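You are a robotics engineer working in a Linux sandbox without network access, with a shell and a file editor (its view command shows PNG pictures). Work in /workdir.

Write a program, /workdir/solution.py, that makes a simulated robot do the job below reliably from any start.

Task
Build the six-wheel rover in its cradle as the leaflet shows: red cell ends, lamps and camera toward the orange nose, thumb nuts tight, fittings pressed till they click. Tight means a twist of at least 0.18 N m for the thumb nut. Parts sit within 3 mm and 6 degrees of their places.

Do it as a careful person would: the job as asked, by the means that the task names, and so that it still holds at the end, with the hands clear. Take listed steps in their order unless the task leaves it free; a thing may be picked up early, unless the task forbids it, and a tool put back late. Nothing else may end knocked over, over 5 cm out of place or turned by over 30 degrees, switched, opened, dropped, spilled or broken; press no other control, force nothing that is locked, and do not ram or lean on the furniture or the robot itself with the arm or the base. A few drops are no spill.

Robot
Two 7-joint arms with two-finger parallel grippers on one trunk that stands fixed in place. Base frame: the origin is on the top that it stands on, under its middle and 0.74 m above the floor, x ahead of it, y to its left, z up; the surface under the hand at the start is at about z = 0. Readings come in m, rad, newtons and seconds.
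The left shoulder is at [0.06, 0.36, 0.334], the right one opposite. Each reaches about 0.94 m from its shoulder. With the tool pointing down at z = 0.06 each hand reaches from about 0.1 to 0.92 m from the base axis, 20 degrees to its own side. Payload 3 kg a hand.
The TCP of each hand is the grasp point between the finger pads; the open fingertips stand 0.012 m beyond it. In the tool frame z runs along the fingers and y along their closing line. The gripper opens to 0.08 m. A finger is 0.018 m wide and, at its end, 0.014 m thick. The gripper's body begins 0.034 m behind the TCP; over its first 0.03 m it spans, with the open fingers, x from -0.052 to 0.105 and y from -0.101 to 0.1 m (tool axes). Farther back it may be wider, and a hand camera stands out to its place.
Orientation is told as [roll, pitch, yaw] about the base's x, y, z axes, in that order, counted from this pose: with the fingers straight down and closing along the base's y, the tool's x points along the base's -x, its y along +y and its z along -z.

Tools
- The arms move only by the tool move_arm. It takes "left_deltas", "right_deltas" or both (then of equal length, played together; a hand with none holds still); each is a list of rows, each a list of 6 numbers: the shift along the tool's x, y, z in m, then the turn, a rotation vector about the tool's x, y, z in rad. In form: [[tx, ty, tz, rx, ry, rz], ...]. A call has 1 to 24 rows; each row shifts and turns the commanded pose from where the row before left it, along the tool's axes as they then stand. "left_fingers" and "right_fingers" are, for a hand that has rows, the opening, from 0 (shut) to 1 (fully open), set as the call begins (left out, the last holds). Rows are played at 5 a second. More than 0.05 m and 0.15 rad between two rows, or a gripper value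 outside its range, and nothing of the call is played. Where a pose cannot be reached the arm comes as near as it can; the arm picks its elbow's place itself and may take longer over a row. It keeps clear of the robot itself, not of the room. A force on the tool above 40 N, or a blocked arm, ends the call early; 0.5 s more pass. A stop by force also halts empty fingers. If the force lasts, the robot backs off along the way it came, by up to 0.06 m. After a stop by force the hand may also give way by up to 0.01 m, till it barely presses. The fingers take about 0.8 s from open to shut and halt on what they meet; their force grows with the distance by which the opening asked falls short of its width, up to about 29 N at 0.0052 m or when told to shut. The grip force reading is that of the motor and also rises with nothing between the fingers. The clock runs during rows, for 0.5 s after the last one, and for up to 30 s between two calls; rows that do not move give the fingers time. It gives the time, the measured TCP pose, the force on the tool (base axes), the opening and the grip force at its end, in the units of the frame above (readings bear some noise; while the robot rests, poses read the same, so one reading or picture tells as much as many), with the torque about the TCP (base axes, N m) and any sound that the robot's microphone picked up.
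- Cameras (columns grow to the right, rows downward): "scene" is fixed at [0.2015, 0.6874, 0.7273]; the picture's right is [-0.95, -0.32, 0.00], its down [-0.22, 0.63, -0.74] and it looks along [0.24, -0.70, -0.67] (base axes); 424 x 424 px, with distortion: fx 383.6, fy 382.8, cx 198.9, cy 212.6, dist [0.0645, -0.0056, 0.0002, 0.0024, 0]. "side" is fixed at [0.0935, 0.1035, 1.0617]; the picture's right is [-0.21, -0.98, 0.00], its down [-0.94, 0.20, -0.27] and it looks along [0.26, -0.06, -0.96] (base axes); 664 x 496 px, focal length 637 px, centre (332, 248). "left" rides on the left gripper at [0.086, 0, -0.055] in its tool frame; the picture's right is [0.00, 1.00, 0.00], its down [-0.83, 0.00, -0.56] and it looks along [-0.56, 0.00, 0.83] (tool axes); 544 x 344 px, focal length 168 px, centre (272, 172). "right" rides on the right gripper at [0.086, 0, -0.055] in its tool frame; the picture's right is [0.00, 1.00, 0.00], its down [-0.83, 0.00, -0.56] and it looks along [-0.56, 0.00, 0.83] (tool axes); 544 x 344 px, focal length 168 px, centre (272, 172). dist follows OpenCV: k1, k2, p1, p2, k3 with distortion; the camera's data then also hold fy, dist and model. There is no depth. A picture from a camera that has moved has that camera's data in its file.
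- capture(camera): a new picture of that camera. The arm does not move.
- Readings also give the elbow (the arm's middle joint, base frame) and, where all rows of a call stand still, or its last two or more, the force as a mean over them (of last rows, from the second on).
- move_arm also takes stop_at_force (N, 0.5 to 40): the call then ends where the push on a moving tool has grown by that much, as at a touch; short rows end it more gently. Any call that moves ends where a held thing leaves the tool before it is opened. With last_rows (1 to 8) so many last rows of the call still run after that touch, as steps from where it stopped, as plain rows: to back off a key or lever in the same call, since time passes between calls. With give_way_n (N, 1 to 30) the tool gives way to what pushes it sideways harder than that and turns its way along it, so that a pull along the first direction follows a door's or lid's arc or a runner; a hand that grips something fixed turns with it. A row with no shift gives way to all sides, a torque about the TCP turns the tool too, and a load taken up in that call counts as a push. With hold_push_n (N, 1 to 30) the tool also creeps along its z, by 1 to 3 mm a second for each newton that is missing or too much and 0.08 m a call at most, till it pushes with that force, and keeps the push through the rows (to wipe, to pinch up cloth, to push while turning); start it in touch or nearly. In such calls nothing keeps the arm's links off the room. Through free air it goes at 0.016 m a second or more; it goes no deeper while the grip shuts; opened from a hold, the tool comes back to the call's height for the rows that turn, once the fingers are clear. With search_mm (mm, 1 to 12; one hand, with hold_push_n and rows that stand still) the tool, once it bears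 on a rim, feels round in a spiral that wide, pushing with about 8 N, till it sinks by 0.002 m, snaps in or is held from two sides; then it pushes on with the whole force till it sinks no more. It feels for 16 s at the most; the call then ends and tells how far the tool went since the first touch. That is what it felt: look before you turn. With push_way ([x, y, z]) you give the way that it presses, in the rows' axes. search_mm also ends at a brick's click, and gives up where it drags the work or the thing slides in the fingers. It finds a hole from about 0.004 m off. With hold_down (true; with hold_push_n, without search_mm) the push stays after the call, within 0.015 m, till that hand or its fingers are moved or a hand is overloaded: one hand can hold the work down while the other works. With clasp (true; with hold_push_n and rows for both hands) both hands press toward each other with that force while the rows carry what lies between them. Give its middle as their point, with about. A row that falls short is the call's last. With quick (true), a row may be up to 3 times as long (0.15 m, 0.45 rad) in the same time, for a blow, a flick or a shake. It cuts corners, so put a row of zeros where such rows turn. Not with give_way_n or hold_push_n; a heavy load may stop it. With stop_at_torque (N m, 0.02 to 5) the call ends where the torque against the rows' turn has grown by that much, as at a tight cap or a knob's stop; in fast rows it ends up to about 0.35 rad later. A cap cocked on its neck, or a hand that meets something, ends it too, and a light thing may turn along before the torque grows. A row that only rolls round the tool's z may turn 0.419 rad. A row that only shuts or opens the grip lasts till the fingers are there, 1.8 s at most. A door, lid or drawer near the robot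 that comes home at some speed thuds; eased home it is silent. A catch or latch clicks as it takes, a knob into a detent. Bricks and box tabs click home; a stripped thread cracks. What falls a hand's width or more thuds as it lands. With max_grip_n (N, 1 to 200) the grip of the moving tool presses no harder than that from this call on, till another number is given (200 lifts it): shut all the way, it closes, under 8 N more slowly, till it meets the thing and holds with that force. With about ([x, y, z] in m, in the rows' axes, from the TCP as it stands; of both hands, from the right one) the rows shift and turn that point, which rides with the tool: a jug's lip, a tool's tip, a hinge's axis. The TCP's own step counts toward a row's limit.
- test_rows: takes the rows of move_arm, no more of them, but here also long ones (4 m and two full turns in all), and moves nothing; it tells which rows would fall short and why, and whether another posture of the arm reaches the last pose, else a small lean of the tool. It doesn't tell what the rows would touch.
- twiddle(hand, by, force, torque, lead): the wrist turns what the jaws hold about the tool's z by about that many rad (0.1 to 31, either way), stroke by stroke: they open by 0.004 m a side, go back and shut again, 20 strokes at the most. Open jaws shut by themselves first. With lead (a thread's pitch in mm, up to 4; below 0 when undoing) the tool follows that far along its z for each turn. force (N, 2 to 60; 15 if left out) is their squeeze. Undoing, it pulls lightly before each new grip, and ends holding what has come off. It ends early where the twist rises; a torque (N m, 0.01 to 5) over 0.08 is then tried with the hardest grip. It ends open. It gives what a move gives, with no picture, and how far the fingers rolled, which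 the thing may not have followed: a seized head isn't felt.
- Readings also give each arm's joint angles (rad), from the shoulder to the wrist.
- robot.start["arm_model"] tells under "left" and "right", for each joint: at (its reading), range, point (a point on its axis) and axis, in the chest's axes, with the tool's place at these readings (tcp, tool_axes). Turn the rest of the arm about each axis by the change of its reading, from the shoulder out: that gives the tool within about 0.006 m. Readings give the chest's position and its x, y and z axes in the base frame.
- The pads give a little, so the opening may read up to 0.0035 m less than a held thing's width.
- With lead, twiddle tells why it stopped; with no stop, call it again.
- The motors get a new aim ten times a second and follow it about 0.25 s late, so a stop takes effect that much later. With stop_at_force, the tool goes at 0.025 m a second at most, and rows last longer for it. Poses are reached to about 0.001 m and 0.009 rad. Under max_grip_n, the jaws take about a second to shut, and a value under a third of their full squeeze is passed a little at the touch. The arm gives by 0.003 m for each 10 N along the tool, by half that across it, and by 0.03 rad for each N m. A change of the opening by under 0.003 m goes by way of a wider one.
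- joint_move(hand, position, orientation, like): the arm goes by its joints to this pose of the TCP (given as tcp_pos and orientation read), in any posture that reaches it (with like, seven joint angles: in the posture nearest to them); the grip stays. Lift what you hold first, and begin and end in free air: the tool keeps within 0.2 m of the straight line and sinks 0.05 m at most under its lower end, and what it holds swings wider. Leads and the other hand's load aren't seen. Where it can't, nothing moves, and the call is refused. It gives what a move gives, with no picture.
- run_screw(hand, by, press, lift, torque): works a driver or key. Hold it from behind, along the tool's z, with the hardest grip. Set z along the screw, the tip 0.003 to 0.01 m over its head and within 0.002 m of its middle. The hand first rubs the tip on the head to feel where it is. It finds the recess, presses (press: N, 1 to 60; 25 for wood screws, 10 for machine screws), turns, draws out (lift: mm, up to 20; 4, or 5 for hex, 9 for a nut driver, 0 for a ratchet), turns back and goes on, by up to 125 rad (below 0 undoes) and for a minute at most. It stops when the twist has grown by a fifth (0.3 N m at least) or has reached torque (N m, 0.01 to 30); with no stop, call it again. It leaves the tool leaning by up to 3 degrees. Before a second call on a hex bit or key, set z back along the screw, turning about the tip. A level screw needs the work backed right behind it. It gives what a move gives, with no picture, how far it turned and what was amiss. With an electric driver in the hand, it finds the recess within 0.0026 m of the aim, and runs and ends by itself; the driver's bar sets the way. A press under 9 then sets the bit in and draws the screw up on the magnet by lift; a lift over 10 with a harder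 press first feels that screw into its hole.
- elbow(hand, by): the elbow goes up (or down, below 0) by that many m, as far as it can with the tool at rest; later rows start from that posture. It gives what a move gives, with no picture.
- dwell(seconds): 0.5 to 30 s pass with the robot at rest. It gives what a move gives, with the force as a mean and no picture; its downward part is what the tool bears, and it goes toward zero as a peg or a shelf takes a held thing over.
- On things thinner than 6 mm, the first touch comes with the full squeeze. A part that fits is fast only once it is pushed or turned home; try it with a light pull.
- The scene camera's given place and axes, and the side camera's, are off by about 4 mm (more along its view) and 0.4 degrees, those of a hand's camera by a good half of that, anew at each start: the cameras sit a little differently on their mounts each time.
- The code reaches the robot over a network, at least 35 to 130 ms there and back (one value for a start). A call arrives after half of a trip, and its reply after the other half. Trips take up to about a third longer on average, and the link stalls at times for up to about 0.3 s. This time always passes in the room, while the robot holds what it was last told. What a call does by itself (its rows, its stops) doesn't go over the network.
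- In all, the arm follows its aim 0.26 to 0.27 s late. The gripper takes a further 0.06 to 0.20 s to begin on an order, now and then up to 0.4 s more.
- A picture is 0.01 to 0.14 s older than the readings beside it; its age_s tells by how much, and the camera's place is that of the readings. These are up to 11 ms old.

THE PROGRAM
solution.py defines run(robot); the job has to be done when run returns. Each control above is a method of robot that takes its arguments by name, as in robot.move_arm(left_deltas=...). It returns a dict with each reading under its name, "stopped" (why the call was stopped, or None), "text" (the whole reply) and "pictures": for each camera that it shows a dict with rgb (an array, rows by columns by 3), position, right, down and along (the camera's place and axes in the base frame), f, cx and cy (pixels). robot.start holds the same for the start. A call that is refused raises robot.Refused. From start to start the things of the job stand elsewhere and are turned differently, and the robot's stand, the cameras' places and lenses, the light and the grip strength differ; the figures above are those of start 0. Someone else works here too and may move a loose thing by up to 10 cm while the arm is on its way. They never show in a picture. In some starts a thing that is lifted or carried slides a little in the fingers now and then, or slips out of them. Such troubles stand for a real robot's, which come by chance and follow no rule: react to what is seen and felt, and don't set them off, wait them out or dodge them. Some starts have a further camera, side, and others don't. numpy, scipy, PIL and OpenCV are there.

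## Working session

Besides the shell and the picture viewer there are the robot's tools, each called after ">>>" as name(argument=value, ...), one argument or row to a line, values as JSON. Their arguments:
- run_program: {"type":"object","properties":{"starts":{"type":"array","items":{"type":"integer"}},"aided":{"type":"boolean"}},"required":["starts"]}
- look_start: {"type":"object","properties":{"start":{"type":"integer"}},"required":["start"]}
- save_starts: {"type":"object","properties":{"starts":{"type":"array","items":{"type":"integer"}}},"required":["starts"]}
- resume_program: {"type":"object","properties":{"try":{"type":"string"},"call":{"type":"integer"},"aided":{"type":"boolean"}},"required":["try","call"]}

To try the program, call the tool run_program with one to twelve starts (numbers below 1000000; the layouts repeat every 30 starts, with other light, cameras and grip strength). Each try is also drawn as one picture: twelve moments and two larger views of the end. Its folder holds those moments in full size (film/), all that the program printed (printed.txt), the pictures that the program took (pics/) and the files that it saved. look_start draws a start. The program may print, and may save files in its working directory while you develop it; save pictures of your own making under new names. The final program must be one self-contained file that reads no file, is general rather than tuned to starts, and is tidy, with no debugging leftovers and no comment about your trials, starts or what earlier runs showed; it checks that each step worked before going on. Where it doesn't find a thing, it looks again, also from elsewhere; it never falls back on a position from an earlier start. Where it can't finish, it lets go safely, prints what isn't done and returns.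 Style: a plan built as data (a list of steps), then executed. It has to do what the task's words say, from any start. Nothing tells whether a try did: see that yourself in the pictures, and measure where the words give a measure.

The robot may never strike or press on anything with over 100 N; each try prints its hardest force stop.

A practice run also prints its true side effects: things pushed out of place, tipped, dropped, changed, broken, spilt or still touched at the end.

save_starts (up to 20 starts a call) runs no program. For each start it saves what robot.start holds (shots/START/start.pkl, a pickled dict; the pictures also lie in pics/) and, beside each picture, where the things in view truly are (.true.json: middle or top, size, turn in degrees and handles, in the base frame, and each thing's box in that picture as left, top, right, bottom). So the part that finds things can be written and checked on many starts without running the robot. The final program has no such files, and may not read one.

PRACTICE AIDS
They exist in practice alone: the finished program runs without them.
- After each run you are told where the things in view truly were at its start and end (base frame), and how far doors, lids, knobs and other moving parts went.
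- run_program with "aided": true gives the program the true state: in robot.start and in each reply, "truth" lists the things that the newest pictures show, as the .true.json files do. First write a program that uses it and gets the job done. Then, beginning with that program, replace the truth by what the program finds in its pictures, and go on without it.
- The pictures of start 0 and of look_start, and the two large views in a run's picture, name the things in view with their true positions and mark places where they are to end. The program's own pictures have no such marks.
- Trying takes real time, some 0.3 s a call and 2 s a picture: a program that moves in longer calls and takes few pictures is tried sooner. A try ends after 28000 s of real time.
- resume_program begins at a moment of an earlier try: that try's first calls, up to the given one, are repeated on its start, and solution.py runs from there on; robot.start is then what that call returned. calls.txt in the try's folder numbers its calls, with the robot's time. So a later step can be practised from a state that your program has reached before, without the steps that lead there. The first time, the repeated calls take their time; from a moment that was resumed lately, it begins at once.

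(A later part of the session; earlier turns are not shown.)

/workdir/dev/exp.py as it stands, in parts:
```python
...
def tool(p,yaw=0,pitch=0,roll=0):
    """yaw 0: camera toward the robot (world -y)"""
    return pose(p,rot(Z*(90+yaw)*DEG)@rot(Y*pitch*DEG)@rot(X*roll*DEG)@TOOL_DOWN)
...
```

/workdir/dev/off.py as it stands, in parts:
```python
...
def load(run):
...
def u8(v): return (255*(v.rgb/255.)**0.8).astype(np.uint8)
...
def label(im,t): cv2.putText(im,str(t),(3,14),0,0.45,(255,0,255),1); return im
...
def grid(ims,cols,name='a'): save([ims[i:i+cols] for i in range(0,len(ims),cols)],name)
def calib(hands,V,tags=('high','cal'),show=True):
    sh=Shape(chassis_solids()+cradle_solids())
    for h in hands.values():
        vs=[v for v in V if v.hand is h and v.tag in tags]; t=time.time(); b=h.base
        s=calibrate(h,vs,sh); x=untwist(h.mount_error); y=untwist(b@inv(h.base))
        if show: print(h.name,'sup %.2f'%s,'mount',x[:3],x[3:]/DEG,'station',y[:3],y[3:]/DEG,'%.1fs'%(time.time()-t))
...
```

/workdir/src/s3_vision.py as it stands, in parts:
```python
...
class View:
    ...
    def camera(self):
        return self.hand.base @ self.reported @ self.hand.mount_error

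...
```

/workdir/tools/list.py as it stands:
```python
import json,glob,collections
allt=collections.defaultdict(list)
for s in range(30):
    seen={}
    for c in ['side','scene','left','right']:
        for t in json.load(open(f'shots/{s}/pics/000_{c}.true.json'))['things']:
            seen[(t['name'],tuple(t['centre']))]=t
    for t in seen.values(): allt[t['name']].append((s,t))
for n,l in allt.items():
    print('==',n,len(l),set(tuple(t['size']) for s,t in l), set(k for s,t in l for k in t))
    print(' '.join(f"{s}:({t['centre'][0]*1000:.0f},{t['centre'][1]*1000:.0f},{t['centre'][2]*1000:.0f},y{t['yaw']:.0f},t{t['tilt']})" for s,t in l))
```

```bash
cd /workdir; python3 tools/list.py | head -150; ls runs; ls shots/11 shots/11/pics; cat shots/11/pics/*scene.true.json | head -60
```

```text
== rover deck 30 {(0.224, 0.094, 0.035)} {'tilt', 'box', 'yaw', 'size', 'foot_top_z', 'centre', 'name'}
0:(487,9,36,y-90,t0) 1:(495,50,36,y-90,t0) 2:(495,50,36,y-90,t0) 3:(495,-50,36,y-90,t0) 4:(495,50,36,y-90,t0) 5:(495,-50,36,y-90,t0) 6:(495,-50,36,y-90,t0) 7:(495,-50,36,y-90,t0) 8:(495,50,36,y-90,t0) 9:(495,50,36,y-90,t0) 10:(495,0,36,y-90,t0) 11:(482,14,36,y-85,t0) 12:(495,-50,36,y-90,t0) 13:(495,-50,36,y-90,t0) 14:(495,100,36,y-90,t0) 15:(495,50,36,y-90,t0) 16:(495,-50,36,y-90,t0) 17:(495,100,36,y-90,t0) 18:(495,50,36,y-90,t0) 19:(495,0,36,y-90,t0) 20:(445,100,36,y-90,t0) 21:(495,50,36,y-90,t0) 22:(495,-50,36,y-90,t0) 23:(495,0,36,y-90,t0) 24:(495,50,36,y-90,t0) 25:(495,-50,36,y-90,t0) 26:(495,50,36,y-90,t0) 27:(432,-110,36,y82,t0) 28:(479,28,36,y92,t0) 29:(445,-100,36,y-90,t0)
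== sample canister 30 {(0.025, 0.025, 0.033)} {'tilt', 'box', 'yaw', 'size', 'foot_top_z', 'centre', 'name'}
0:(509,-293,27,y164,t0) 1:(536,-186,27,y-176,t0) 2:(451,-136,27,y-37,t0) 3:(259,-139,27,y-148,t0) 4:(267,-42,27,y157,t0) 5:(230,-89,27,y-48,t0) 6:(442,-263,27,y11,t0) 7:(397,-226,27,y-169,t0) 8:(380,-227,27,y97,t0) 9:(561,-259,17,y176,t0) 10:(399,-396,17,y-99,t0) 11:(364,-159,27,y-131,t0) 12:(375,-328,27,y84,t0) 13:(544,-289,27,y99,t0) 14:(427,-318,17,y102,t0) 15:(574,-229,17,y-39,t0) 16:(462,-315,27,y-146,t0) 17:(358,-87,27,y-33,t0) 18:(576,-239,17,y67,t0) 19:(386,-200,27,y-87,t0) 20:(136,37,12,y101,t89) 21:(296,-360,17,y-26,t0) 22:(198,-190,12,y89,t89) 23:(568,-241,17,y23,t0) 24:(263,-246,27,y38,t0) 25:(537,-456,17,y177,t0) 26:(584,-319,17,y117,t0) 27:(411,-355,27,y73,t0) 28:(387,-368,17,y-147,t0) 29:(210,-230,27,y6,t0)
== green cell 60 {(0.065, 0.018, 0.018)} {'tilt', 'box', 'yaw', 'size', 'foot_top_z', 'centre', 'name'}
0:(388,318,19,y149,t9) 0:(170,270,9,y127,t9) 1:(270,219,19,y-23,t9) 1:(357,234,19,y-121,t9) 2:(364,378,19,y-90,t9) 2:(231,414,19,y-7,t9) 3:(216,52,17,y13,t15) 3:(468,108,19,y48,t0) 4:(235,391,19,y-125,t9) 4:(451,394,19,y-50,t9) 5:(376,270,19,y-10,t9) 5:(205,216,9,y-77,t63) 6:(372,139,19,y-82,t9) 6:(459,227,19,y-72,t9) 7:(487,268,19,y-127,t9) 7:(583,290,9,y-81,t0) 8:(456,210,19,y-107,t9) 8:(556,317,16,y15,t24) 9:(269,154,19,y34,t9) 9:(198,394,14,y22,t60) 10:(463,359,19,y26,t0) 10:(468,279,19,y55,t0) 11:(509,178,19,y23,t0) 11:(588,371,9,y144,t0) 12:(535,311,19,y172,t9) 12:(337,108,19,y7,t43) 13:(369,149,19,y74,t9) 13:(508,111,19,y-45,t9) 14:(365,419,19,y-52,t143) 14:(380,312,19,y-63,t133) 15:(571,376,14,y22,t91) 15:(447,364,19,y97,t9) 16:(484,281,19,y-163,t0) 16:(577,247,9,y-131,t0) 17:(236,268,19,y-61,t9) 17:(482,275,19,y-161,t9) 18:(595,312,9,y-156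,t0) 18:(415,270,19,y-90,t1) 19:(443,329,19,y-122,t0) 19:(518,338,19,y80,t0) 20:(539,338,9,y-8,t0) 20:(121,229,9,y-90,t59) 21:(612,288,9,y46,t92) 21:(458,423,19,y9,t9) 22:(229,98,19,y-76,t9) 22:(404,111,19,y113,t9) 23:(449,326,19,y-117,t0) 23:(415,59,19,y101,t0) 24:(207,257,15,y166,t32) 24:(599,452,9,y-29,t13) 25:(229,318,19,y16,t9) 25:(246,126,19,y-130,t9) 26:(415,291,19,y-90,t9) 26:(256,327,19,y66,t9) 27:(424,275,19,y-9,t9) 27:(413,141,19,y120,t153) 28:(296,253,19,y-101,t0) 28:(407,197,19,y129,t0) 29:(416,198,19,y2,t9) 29:(206,-77,19,y-17,t9)
== yellow wheel unit 90 {(0.058, 0.049, 0.058)} {'tilt', 'box', 'yaw', 'size', 'foot_top_z', 'centre', 'name'}
0:(566,287,26,y148,t33) 0:(313,275,39,y-90,t0) 0:(226,115,29,y-84,t9) 1:(247,123,39,y-177,t9) 1:(516,212,39,y-98,t9) 1:(244,377,39,y-101,t9) 2:(214,297,29,y-114,t9) 2:(234,149,39,y161,t9) 2:(655,371,23,y-150,t150) 3:(377,158,39,y13,t0) 3:(518,305,39,y17,t0) 3:(604,227,23,y-90,t30) 4:(358,326,39,y64,t0) 4:(250,32,39,y85,t9) 4:(241,310,39,y94,t9) 5:(204,39,30,y-115,t45) 5:(239,299,39,y-10,t9) 5:(488,301,39,y-106,t9) 6:(313,153,39,y-90,t0) 6:(569,281,26,y57,t33) 6:(232,254,39,y52,t9) 7:(236,266,39,y45,t9) 7:(396,267,39,y90,t9) 7:(238,121,39,y-39,t9) 8:(187,301,25,y76,t90) 8:(370,323,39,y79,t9) 8:(230,394,39,y61,t9) 9:(314,253,39,y-90,t0) 9:(222,271,39,y80,t9) 9:(314,397,39,y-90,t0) 10:(229,260,27,y-89,t13) 10:(173,181,25,y-141,t90) 10:(570,353,23,y74,t30) 11:(313,253,39,y-90,t0) 11:(258,376,39,y-103,t0) 11:(233,276,39,y49,t0) 12:(173,226,23,y34,t30) 12:(231,14,39,y95,t9) 12:(351,265,39,y127,t0) 13:(270,130,39,y93,t9) 13:(365,287,39,y139,t9) 13:(177,259,23,y45,t30) 14:(273,318,39,y-121,t9) 14:(243,191,39,y47,t9) 14:(282,423,36,y-55,t33) 15:(230,294,39,y176,t9) 15:(222,401,27,y-99,t13) 15:(499,218,39,y78,t9) 16:(261,163,39,y46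,t0) 16:(187,23,23,y153,t30) 16:(389,249,39,y-79,t0) 17:(313,303,39,y-90,t0) 17:(168,443,23,y56,t30) 17:(497,376,39,y178,t9) 18:(220,177,29,y-115,t9) 18:(501,206,39,y173,t0) 18:(363,329,39,y80,t0) 19:(191,129,23,y29,t30) 19:(313,275,39,y-90,t0) 19:(111,143,29,y-133,t45) 20:(263,303,39,y-90,t0) 20:(188,313,39,y150,t0) 20:(170,424,39,y64,t0) 21:(313,253,39,y-90,t0) 21:(444,297,39,y82,t9) 21:(245,176,39,y8,t9) 22:(254,-59,39,y-11,t9) 22:(544,290,29,y83,t9) 22:(240,264,39,y93,t9) 23:(237,135,39,y-82,t0) 23:(292,220,39,y-63,t0) 23:(268,325,39,y148,t0) 24:(579,299,23,y-103,t31) 24:(272,386,39,y161,t9) 24:(419,393,39,y137,t9) 25:(609,210,25,y-92,t90) 25:(233,25,39,y20,t9) 25:(376,218,33,y145,t30) 26:(123,65,25,y-26,t90) 26:(578,359,26,y-130,t64) 26:(259,212,39,y2,t9) 27:(208,-92,33,y-90,t30) 27:(467,197,39,y-85,t9) 27:(321,241,39,y41,t9) 28:(197,230,23,y162,t30) 28:(251,85,39,y-62,t0) 28:(313,397,39,y-90,t0) 29:(189,226,39,y-110,t9) 29:(318,112,33,y56,t29) 29:(90,65,29,y-172,t117)
== blue wheel unit 90 {(0.058, 0.049, 0.058)} {'tilt', 'box', 'yaw', 'size', 'foot_top_z', 'centre', 'name'}
0:(192,-62,26,y-9,t82) 0:(399,-195,39,y-178,t9) 0:(218,-118,29,y89,t9) 1:(264,-260,39,y114,t9) 1:(420,-271,39,y84,t9) 1:(337,-297,39,y-90,t0) 2:(265,-198,39,y-101,t9) 2:(337,-225,39,y-90,t0) 2:(272,-294,39,y90,t9) 3:(402,-340,39,y-176,t0) 3:(229,-72,39,y-23,t0) 3:(362,-451,27,y-178,t13) 4:(407,-206,39,y179,t9) 4:(251,-233,39,y88,t9) 4:(566,-310,26,y-93,t20) 5:(255,-421,39,y-84,t9) 5:(226,-253,29,y94,t9) 5:(392,-305,39,y171,t9) 6:(243,-313,39,y-110,t9) 6:(590,-356,23,y-167,t30) 6:(351,-474,23,y-22,t30) 7:(407,-289,39,y114,t9) 7:(337,-325,39,y-90,t0) 7:(142,-235,23,y-138,t150) 8:(235,-177,39,y106,t9) 8:(176,-71,23,y-105,t150) 8:(238,-354,23,y-84,t29) 9:(461,-250,39,y86,t9) 9:(382,-165,39,y152,t9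) 9:(231,-171,39,y-122,t9) 10:(149,-38,23,y-40,t150) 10:(598,-254,23,y123,t30) 10:(486,-327,39,y-152,t0) 11:(259,-296,39,y148,t0) 11:(259,-142,39,y-150,t0) 11:(425,-300,39,y107,t0) 12:(383,-394,39,y154,t9) 12:(178,-111,23,y-107,t30) 12:(258,-273,39,y37,t9) 13:(337,-253,39,y-90,t0) 13:(184,-168,23,y-59,t30) 13:(405,-347,39,y99,t9) 14:(258,-102,39,y2,t9) 14:(179,26,26,y-155,t47) 14:(233,-182,39,y-36,t9) 15:(492,-190,39,y77,t9) 15:(249,-66,39,y-34,t9) 15:(417,-230,39,y-171,t9) 16:(249,-202,39,y-89,t0) 16:(252,-87,39,y13,t0) 16:(430,-461,23,y-53,t30) 17:(572,-280,24,y-56,t28) 17:(179,-101,23,y-114,t150) 17:(267,-199,39,y77,t9) 18:(223,-58,27,y64,t13) 18:(260,-204,39,y164,t0) 18:(432,-265,39,y2,t0) 19:(262,-179,39,y-1,t0) 19:(224,0,39,y-50,t0) 19:(245,-379,39,y-34,t0) 20:(231,-90,39,y-99,t0) 20:(443,-290,27,y-136,t13) 20:(317,-266,39,y-2,t0) 21:(250,28,39,y47,t9) 21:(243,-142,39,y-166,t9) 21:(414,-234,39,y50,t9) 22:(236,-350,39,y-67,t9) 22:(567,-362,24,y-81,t28) 22:(320,-460,23,y71,t30) 23:(337,-203,39,y-90,t0) 23:(250,-87,39,y-170,t0) 23:(258,-337,39,y-122,t0) 24:(420,-214,39,y-95,t9) 24:(175,-42,23,y-149,t30) 24:(353,-393,23,y-50,t150) 25:(191,-205,23,y-105,t30) 25:(224,-291,39,y-42,t9) 25:(382,-275,39,y15,t9) 26:(161,-105,25,y-79,t90) 26:(419,-144,39,y108,t9) 26:(487,-264,39,y12,t9) 27:(519,-398,25,y-66,t30) 27:(299,-522,23,y-60,t30) 27:(218,-455,39,y-87,t9) 28:(189,28,25,y-119,t90) 28:(370,-170,39,y-88,t0) 28:(293,-332,39,y41,t0) 29:(210,-410,39,y-112,t9) 29:(298,-448,39,y-119,t0) 29:(199,-159,39,y-148,t9)
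== headlamp bar 30 {(0.018, 0.056, 0.018)} {'tilt', 'box', 'yaw', 'size', 'foot_top_z', 'centre', 'name'}
0:(244,-345,19,y39,t0) 1:(248,-41,19,y0,t0) 2:(231,33,19,y-143,t0) 3:(491,-457,9,y-112,t0) 4:(563,-202,9,y174,t0) 5:(513,-326,19,y-71,t0) 6:(267,-106,19,y-6,t0) 7:(269,-348,19,y-85,t0) 8:(235,79,19,y-44,t0) 9:(269,48,19,y-122,t0) 10:(216,37,17,y-65,t16) 11:(252,-4,19,y-115,t0) 12:(425,20,19,y0,t0) 13:(213,-33,16,y65,t15) 14:(572,-270,14,y107,t11) 15:(230,-224,19,y-60,t0) 16:(227,-281,19,y25,t0) 17:(362,-262,19,y-24,t0) 18:(280,-369,9,y-81,t0) 19:(263,-278,19,y-153,t0) 20:(328,-187,19,y-177,t0) 21:(403,-159,19,y-86,t0) 22:(565,-447,9,y142,t0) 23:(258,-188,19,y13,t0) 24:(403,-107,19,y77,t0) 25:(294,-454,9,y83,t0) 26:(277,98,19,y-6,t0) 27:(211,-299,19,y158,t0) 28:(238,-219,19,y1,t0) 29:(161,-277,16,y-71,t14)
== rear bumper 30 {(0.018, 0.056, 0.016)} {'tilt', 'box', 'yaw', 'size', 'foot_top_z', 'centre', 'name'}
0:(276,180,18,y-60,t0) 1:(454,278,18,y-41,t0) 2:(447,207,18,y-36,t0) 3:(247,185,18,y102,t0) 4:(562,326,14,y132,t14) 5:(544,204,18,y-21,t0) 6:(465,103,18,y85,t0) 7:(268,-38,18,y164,t0) 8:(413,143,18,y-5,t0) 9:(583,371,8,y-147,t0) 10:(469,154,18,y-145,t0) 11:(418,214,18,y-3,t0) 12:(455,150,18,y12,t0) 13:(506,262,18,y-87,t0) 14:(416,157,18,y-1,t0) 15:(244,181,18,y14,t0) 16:(536,118,18,y-3,t0) 17:(373,404,18,y-151,t0) 18:(299,242,18,y172,t0) 19:(261,361,18,y-90,t0) 20:(159,117,14,y-46,t14) 21:(281,-60,18,y179,t0) 22:(377,274,18,y0,t0) 23:(495,165,18,y-90,t0) 24:(211,38,14,y-26,t18) 25:(236,249,18,y-162,t0) 26:(416,154,18,y-20,t0) 27:(184,59,18,y35,t0) 28:(226,392,18,y47,t0) 29:(526,218,8,y142,t0)
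== thumb nut 60 {(0.025, 0.025, 0.014)} {'tilt', 'box', 'yaw', 'size', 'foot_top_z', 'centre', 'name'}
0:(471,340,17,y-23,t0) 0:(375,229,17,y-10,t0) 1:(537,301,17,y114,t0) 1:(475,385,17,y-108,t0) 2:(477,355,17,y57,t0) 2:(426,361,17,y114,t0) 3:(248,272,17,y68,t0) 3:(362,313,17,y65,t0) 4:(453,275,17,y69,t0) 4:(553,398,12,y-29,t54) 5:(582,270,7,y-146,t0) 5:(580,324,7,y55,t0) 6:(564,190,7,y-167,t0) 6:(208,127,7,y-176,t0) 7:(401,132,17,y-3,t0) 7:(584,216,7,y-20,t0) 8:(394,406,17,y-87,t0) 8:(394,255,17,y-112,t0) 9:(474,391,17,y24,t0) 9:(428,318,17,y-69,t0) 10:(359,364,17,y70,t0) 10:(352,226,17,y-147,t0) 11:(464,372,17,y-13,t0) 11:(351,399,17,y-7,t0) 12:(272,219,17,y61,t0) 12:(262,94,17,y-23,t0) 13:(250,312,17,y-88,t0) 13:(448,250,17,y66,t0) 14:(461,424,17,y58,t0) 14:(424,315,17,y123,t0) 15:(495,385,17,y-90,t0) 15:(385,259,17,y-123,t0) 16:(487,237,17,y-173,t0) 16:(234,293,17,y-116,t0) 17:(269,193,17,y-171,t0) 17:(596,438,7,y150,t0) 18:(462,399,17,y56,t0) 18:(273,377,17,y7,t0) 19:(387,361,17,y159,t0) 19:(578,307,7,y-107,t0) 20:(446,272,17,y1,t0) 20:(446,439,17,y32,t0) 21:(215,290,9,y-169,t30) 21:(491,215,17,y-66,t0) 22:(590,227,7,y176,t0) 22:(542,205,17,y139,t0) 23:(381,168,17,y-135,t0) 23:(575,278,7,y-10,t0) 24:(510,213,17,y-51,t0) 24:(247,113,17,y-124,t0) 25:(464,239,17,y139,t0) 25:(554,301,9,y148,t27) 26:(406,419,17,y-171,t0) 26:(255,396,17,y164,t0) 27:(201,240,17,y-82,t0) 27:(202,182,17,y110,t0) 28:(433,303,17,y18,t0) 28:(523,325,17,y-1,t0) 29:(434,56,17,y-176,t0) 29:(430,272,17,y19,t0)
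== camera mast 30 {(0.024, 0.018, 0.09)} {'tilt', 'box', 'yaw', 'size', 'foot_top_z', 'centre', 'name'}
0:(500,-180,55,y-90,t0) 1:(500,-130,55,y-90,t0) 2:(500,-130,55,y-90,t0) 3:(500,-230,55,y-90,t0) 4:(500,-130,55,y-90,t0) 5:(500,-230,55,y-90,t0) 6:(500,-230,55,y-90,t0) 7:(500,-230,55,y-90,t0) 8:(500,-130,55,y-90,t0) 9:(500,-130,55,y-90,t0) 10:(500,-180,55,y-90,t0) 11:(500,-130,55,y-90,t0) 12:(500,-230,55,y-90,t0) 13:(500,-230,55,y-90,t0) 14:(500,-80,55,y-90,t0) 15:(500,-130,55,y-90,t0) 16:(500,-230,55,y-90,t0) 17:(500,-80,55,y-90,t0) 18:(500,-130,55,y-90,t0) 19:(500,-180,55,y-90,t0) 20:(450,-80,55,y-90,t0) 21:(500,-130,55,y-90,t0) 22:(500,-230,55,y-90,t0) 23:(500,-180,55,y-90,t0) 24:(500,-130,55,y-90,t0) 25:(500,-230,55,y-90,t0) 26:(500,-130,55,y-90,t0) 27:(450,-280,55,y-90,t0) 28:(500,-130,55,y-90,t0) 29:(450,-280,55,y-90,t0)
== rover camera 30 {(0.024, 0.042, 0.022)} {'tilt', 'box', 'yaw', 'size', 'foot_top_z', 'centre', 'name'}
0:(378,-336,21,y92,t0) 1:(513,-363,11,y156,t0) 2:(226,-59,21,y-97,t0) 3:(233,-291,21,y45,t0) 4:(267,-337,19,y120,t26) 5:(582,-348,11,y98,t0) 6:(435,-450,15,y-74,t25) 7:(552,-332,19,y87,t25) 8:(361,-297,21,y-20,t0) 9:(201,-99,12,y180,t90) 10:(567,-388,11,y53,t0) 11:(445,-204,21,y-157,t0) 12:(447,-333,21,y-173,t0) 13:(245,-244,21,y-154,t0) 14:(566,-182,11,y21,t0) 15:(279,-296,21,y-3,t0) 16:(294,-469,11,y-163,t0) 17:(432,-303,11,y61,t0) 18:(424,-351,11,y-72,t0) 19:(370,-352,21,y5,t0) 20:(213,-262,21,y30,t0) 21:(275,-243,21,y-119,t0) 22:(364,-442,18,y32,t18) 23:(417,-248,21,y-24,t0) 24:(408,-349,16,y-17,t14) 25:(419,-409,21,y142,t0) 26:(508,-358,11,y-167,t0) 27:(211,-198,21,y-86,t0) 28:(485,-362,11,y-176,t0) 29:(399,-281,21,y-91,t0)
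003_start0
004_start22
005_start0
006_start0
007_start0
008_start11
008_start14
008_start20
008_start22
008_start27
008_start9
009_start11
010_start11
011_start11
012_start11
013_start11
014_start11
015_start11
016_start11
017_start11
018_start11
019_start11
shots/11:
pics
start.pkl

shots/11/pics:
000_left.json
000_left.png
000_left.true.json
000_right.json
000_right.png
000_right.true.json
000_scene.json
000_scene.png
000_scene.true.json
000_side.json
000_side.png
000_side.true.json
{"time_s": 0.0, "things": [{"name": "rover deck", "centre": [0.482, 0.014, 0.036], "size": [0.224, 0.094, 0.035], "yaw": -85.0, "tilt": 0, "foot_top_z": [0.018, 0.053], "box": [165, 203, 259, 270]}, {"name": "sample canister", "centre": [0.364, -0.159, 0.027], "size": [0.025, 0.025, 0.033], "yaw": -131.0, "tilt": 0, "foot_top_z": [0.01, 0.043], "box": [191, 286, 205, 309]}, {"name": "green cell", "centre": [0.509, 0.178, 0.019], "size": [0.065, 0.018, 0.018], "yaw": 23.0, "tilt": 0, "foot_top_z": [0.01, 0.028], "box": [175, 188, 198, 205]}, {"name": "green cell", "centre": [0.588, 0.371, 0.009], "size": [0.065, 0.018, 0.018], "yaw": 144.0, "tilt": 0, "foot_top_z": [0.0, 0.018], "box": [169, 157, 193, 165]}, {"name": "yellow wheel unit", "centre": [0.313, 0.253, 0.039], "size": [0.058, 0.049, 0.058], "yaw": -90.0, "tilt": 0, "foot_top_z": [0.01, 0.068], "box": [85, 183, 111, 208]}, {"name": "yellow wheel unit", "centre": [0.258, 0.376, 0.039], "size": [0.058, 0.049, 0.058], "yaw": -103.0, "tilt": 0, "foot_top_z": [0.01, 0.068], "box": [49, 166, 72, 190]}, {"name": "yellow wheel unit", "centre": [0.233, 0.276, 0.039], "size": [0.058, 0.049, 0.058], "yaw": 49.0, "tilt": 0, "foot_top_z": [0.01, 0.068], "box": [47, 185, 76, 212]}, {"name": "blue wheel unit", "centre": [0.259, -0.296, 0.039], "size":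 [0.058, 0.049, 0.058], "yaw": 148.0, "tilt": 0, "foot_top_z": [0.01, 0.068], "box": [156, 351, 197, 396]}, {"name": "blue wheel unit", "centre": [0.259, -0.142, 0.039], "size": [0.058, 0.049, 0.058], "yaw": -150.0, "tilt": 0, "foot_top_z": [0.01, 0.068], "box": [122, 290, 160, 327]}, {"name": "blue wheel unit", "centre": [0.425, -0.3, 0.039], "size": [0.058, 0.049, 0.058], "yaw": 107.0, "tilt": 0, "foot_top_z": [0.01, 0.068], "box": [249, 316, 290, 357]}, {"name": "headlamp bar", "centre": [0.252, -0.004, 0.019], "size": [0.018, 0.056, 0.018], "yaw": -115.0, "tilt": 0, "foot_top_z": [0.01, 0.028], "box": [95, 264, 125, 277]}, {"name": "rear bumper", "centre": [0.418, 0.214, 0.018], "size": [0.018, 0.056, 0.016], "yaw": -3.0, "tilt": 0, "foot_top_z": [0.01, 0.026], "box": [139, 190, 153, 208]}, {"name": "thumb nut", "centre": [0.464, 0.372, 0.017], "size": [0.025, 0.025, 0.014], "yaw": -13.0, "tilt": 0, "foot_top_z": [0.01, 0.024], "box": [135, 163, 144, 171]}, {"name": "thumb nut", "centre": [0.351, 0.399, 0.017], "size": [0.025, 0.025, 0.014], "yaw": -7.0, "tilt": 0, "foot_top_z": [0.01, 0.024], "box": [90, 168, 100, 176]}, {"name": "camera mast", "centre": [0.5, -0.13, 0.055], "size": [0.024, 0.018, 0.09], "yaw": -90.0, "tilt": 0, "foot_top_z": [0.01, 0.1], "box": [245, 234, 262, 278]}, {"name": "rover camera", "centre": [0.445, -0.204, 0.021], "size": [0.024, 0.042, 0.022], "yaw": -157.0, "tilt": 0, "foot_top_z": [0.01, 0.032], "box": [236, 289, 263, 314]}]}
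```

View /workdir/v/leaf.png

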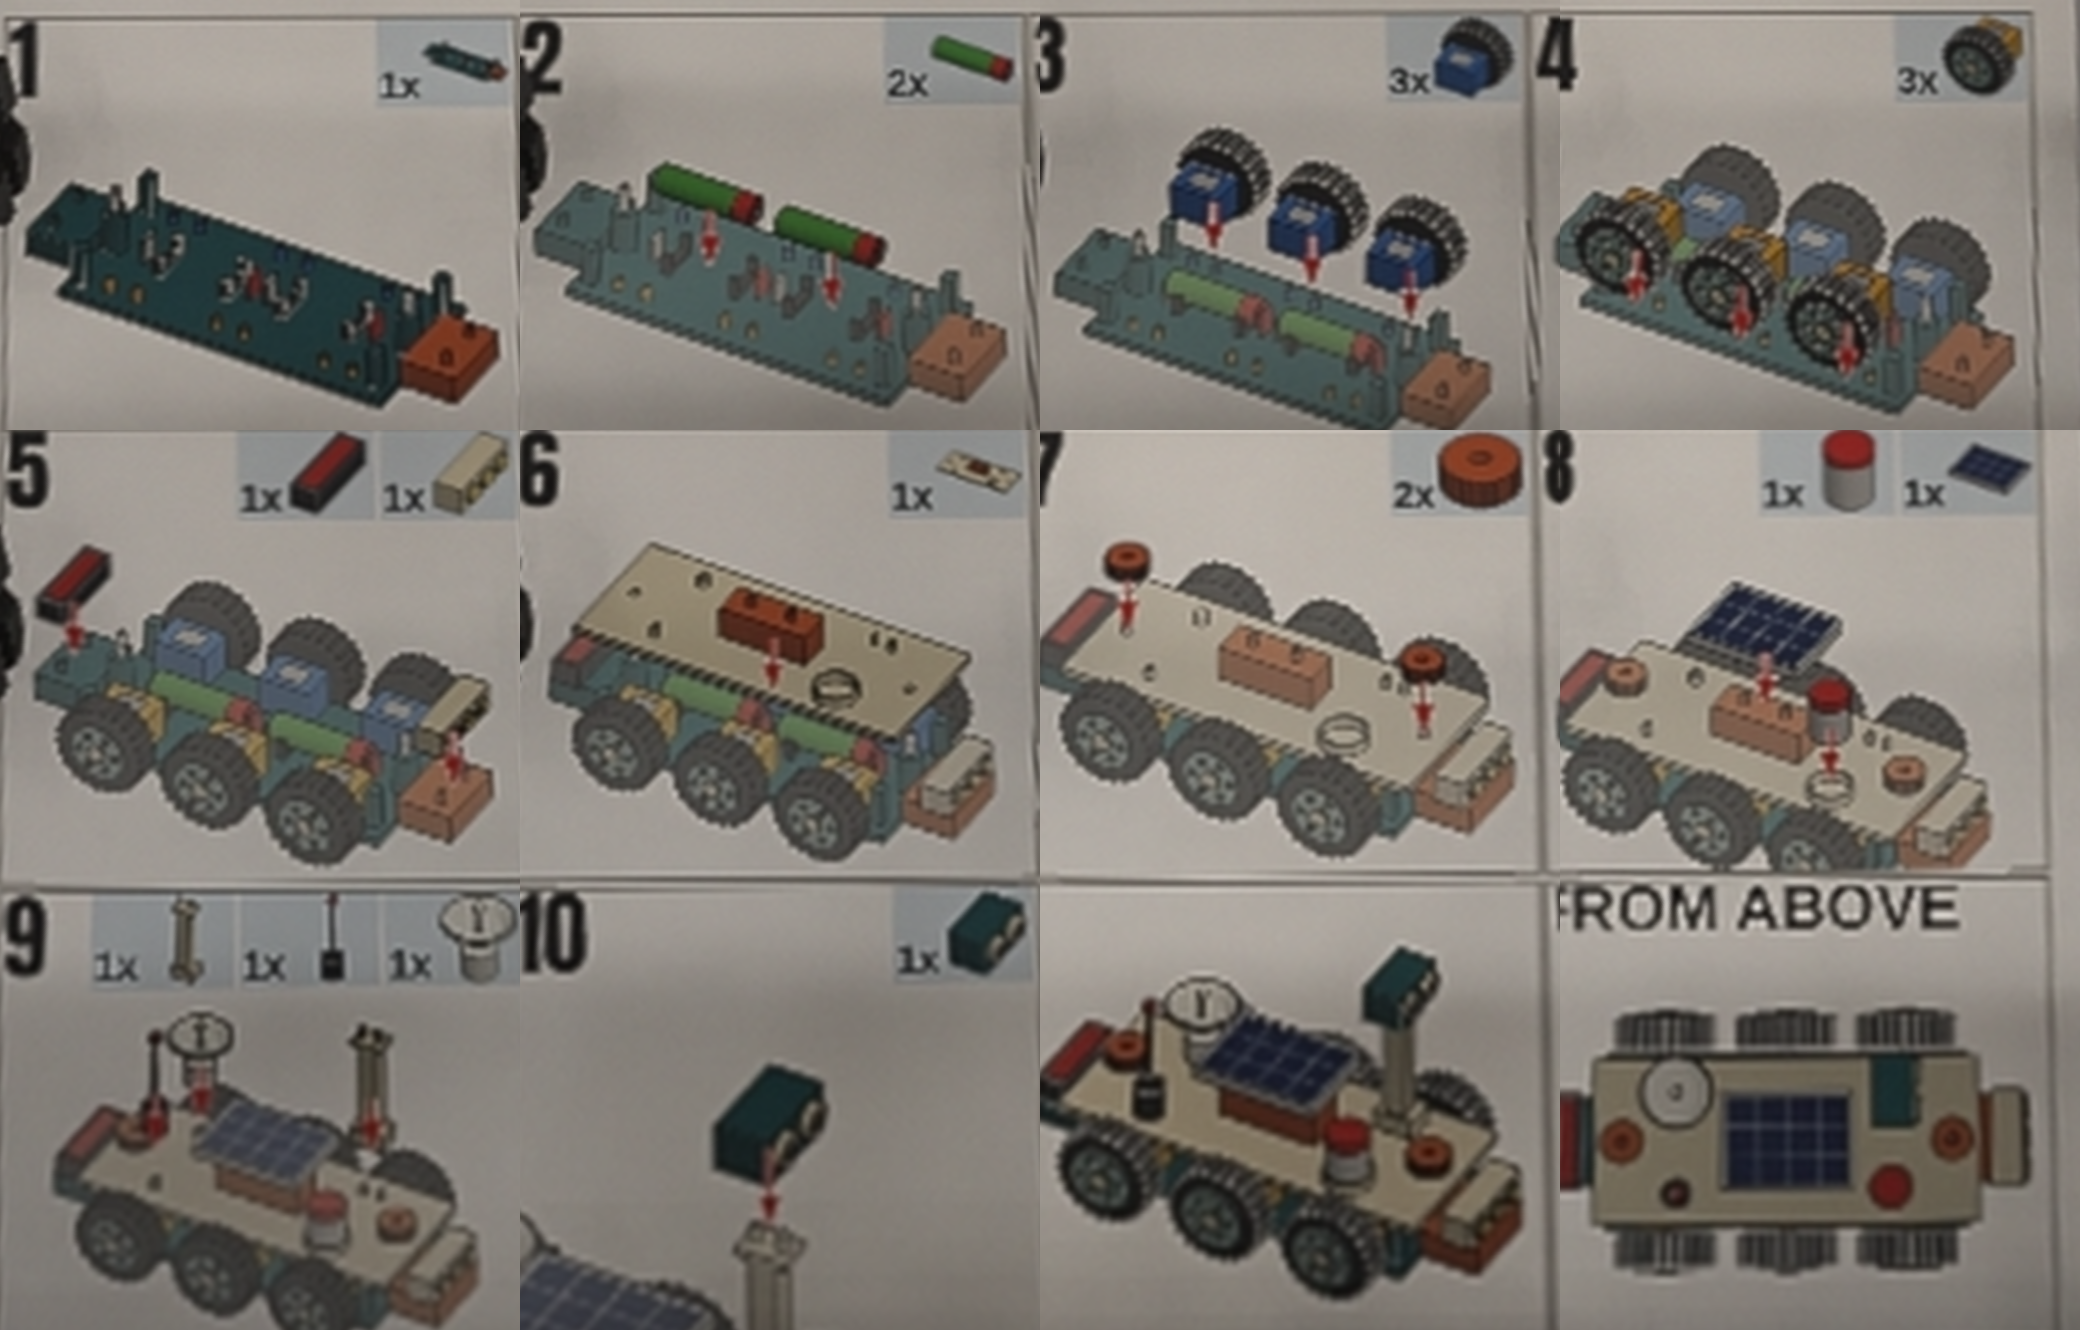

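```bash
cd /workdir/dev; export OMP_NUM_THREADS=1 OPENBLAS_NUM_THREADS=1; cat > t20.py <<'E'
from off import *
n,hands,V=load('008_start20')
calib(hands,V)
for i,v in enumerate(V): print(i,v.hand.name,v.tag,v.tool[:3,3].round(0),v.camera[:3,2].round(2),v.camera[:3,0].round(2))
grid([label(u8(v),i) for i,v in enumerate(V) if v.tag not in('cal',)][:12],3)
E
python3 t20.py; ls ../runs/008_start20; cat ../runs/008_start20/printed.txt | head; ls ../runs/019_start11
```

```text
left sup 0.79 mount [-1.31 -0.06 -4.32] [-0.23  0.12  0.26] station [-0.06 -0.14 -0.  ] [-0.    0.   -0.05] 0.5s
right sup 0.72 mount [ 1.25  1.58 -3.13] [-0.17  0.1  -0.12] station [ 0.04 -0.27 -0.  ] [-0.   -0.    0.13] 0.5s
0 right high [150. 100. 301.] [ 0.    0.1  -0.99] [-1. -0. -0.]
1 right cal [ 30.  30. 135.] [-0.   -0.15 -0.99] [-1.  0.  0.]
2 right cal [ 20.   0. 135.] [ 0.47  0.05 -0.88] [-0.12  0.99 -0.  ]
3 right cal [-40.  21. 135.] [-0.    0.64 -0.77] [-1. -0. -0.]
4 right cal [-20.   0. 135.] [-0.47  0.05 -0.88] [-0.12 -0.99  0.01]
5 right survey [210. -10. 180.] [-0.   -0.25 -0.97] [-1.  0.  0.]
6 right survey [460.  29. 190.] [-0.01 -0.15 -0.99] [-1.   -0.    0.01]
7 right survey [400. 169. 190.] [-0.   0.1 -1. ] [-1.  0.  0.]
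8 right survey [201. 170. 180.] [-0.   0.1 -1. ] [-1. -0.  0.]
9 right park [679. -21. 400.] [ 0.36  0.43 -0.83] [-0.77  0.64  0.  ]
10 left high [ 50. 100. 300.] [-0.   0.1 -1. ] [-1.  0.  0.]
11 left cal [-30.  30. 135.] [-0.   -0.15 -0.99] [-1.  0.  0.]
12 left cal [ 20.  -0. 135.] [ 0.48  0.06 -0.88] [-0.12  0.99 -0.  ]
13 left cal [ 41.  21. 135.] [-0.01  0.64 -0.77] [-1. -0.  0.]
14 left cal [-20.  -0. 135.] [-0.47  0.05 -0.88] [-0.12 -0.99  0.  ]
15 left survey [-10. -10. 180.] [-0.   -0.25 -0.97] [-1.  0. -0.]
16 left survey [-260.   30.  190.] [ 0.   -0.15 -0.99] [-1.  0. -0.]
17 left survey [-401.  170.  190.] [-0.   0.1 -1. ] [-1.  0.  0.]
18 left survey [-200.  170.  179.] [-0.    0.1  -0.99] [-1.  0.  0.]
19 left park [-480.  -21.  399.] [-0.37  0.43 -0.82] [-0.76 -0.65  0.  ]
calls.txt
film
film.png
log.txt
pics
printed.txt
shots.pkl
solution.py
began 18:11:42
ended 18:13:17 85.7
real 94.11446285247803
calls.pkl
calls.txt
film
film.png
log.txt
pics
printed.txt
solution.py
```

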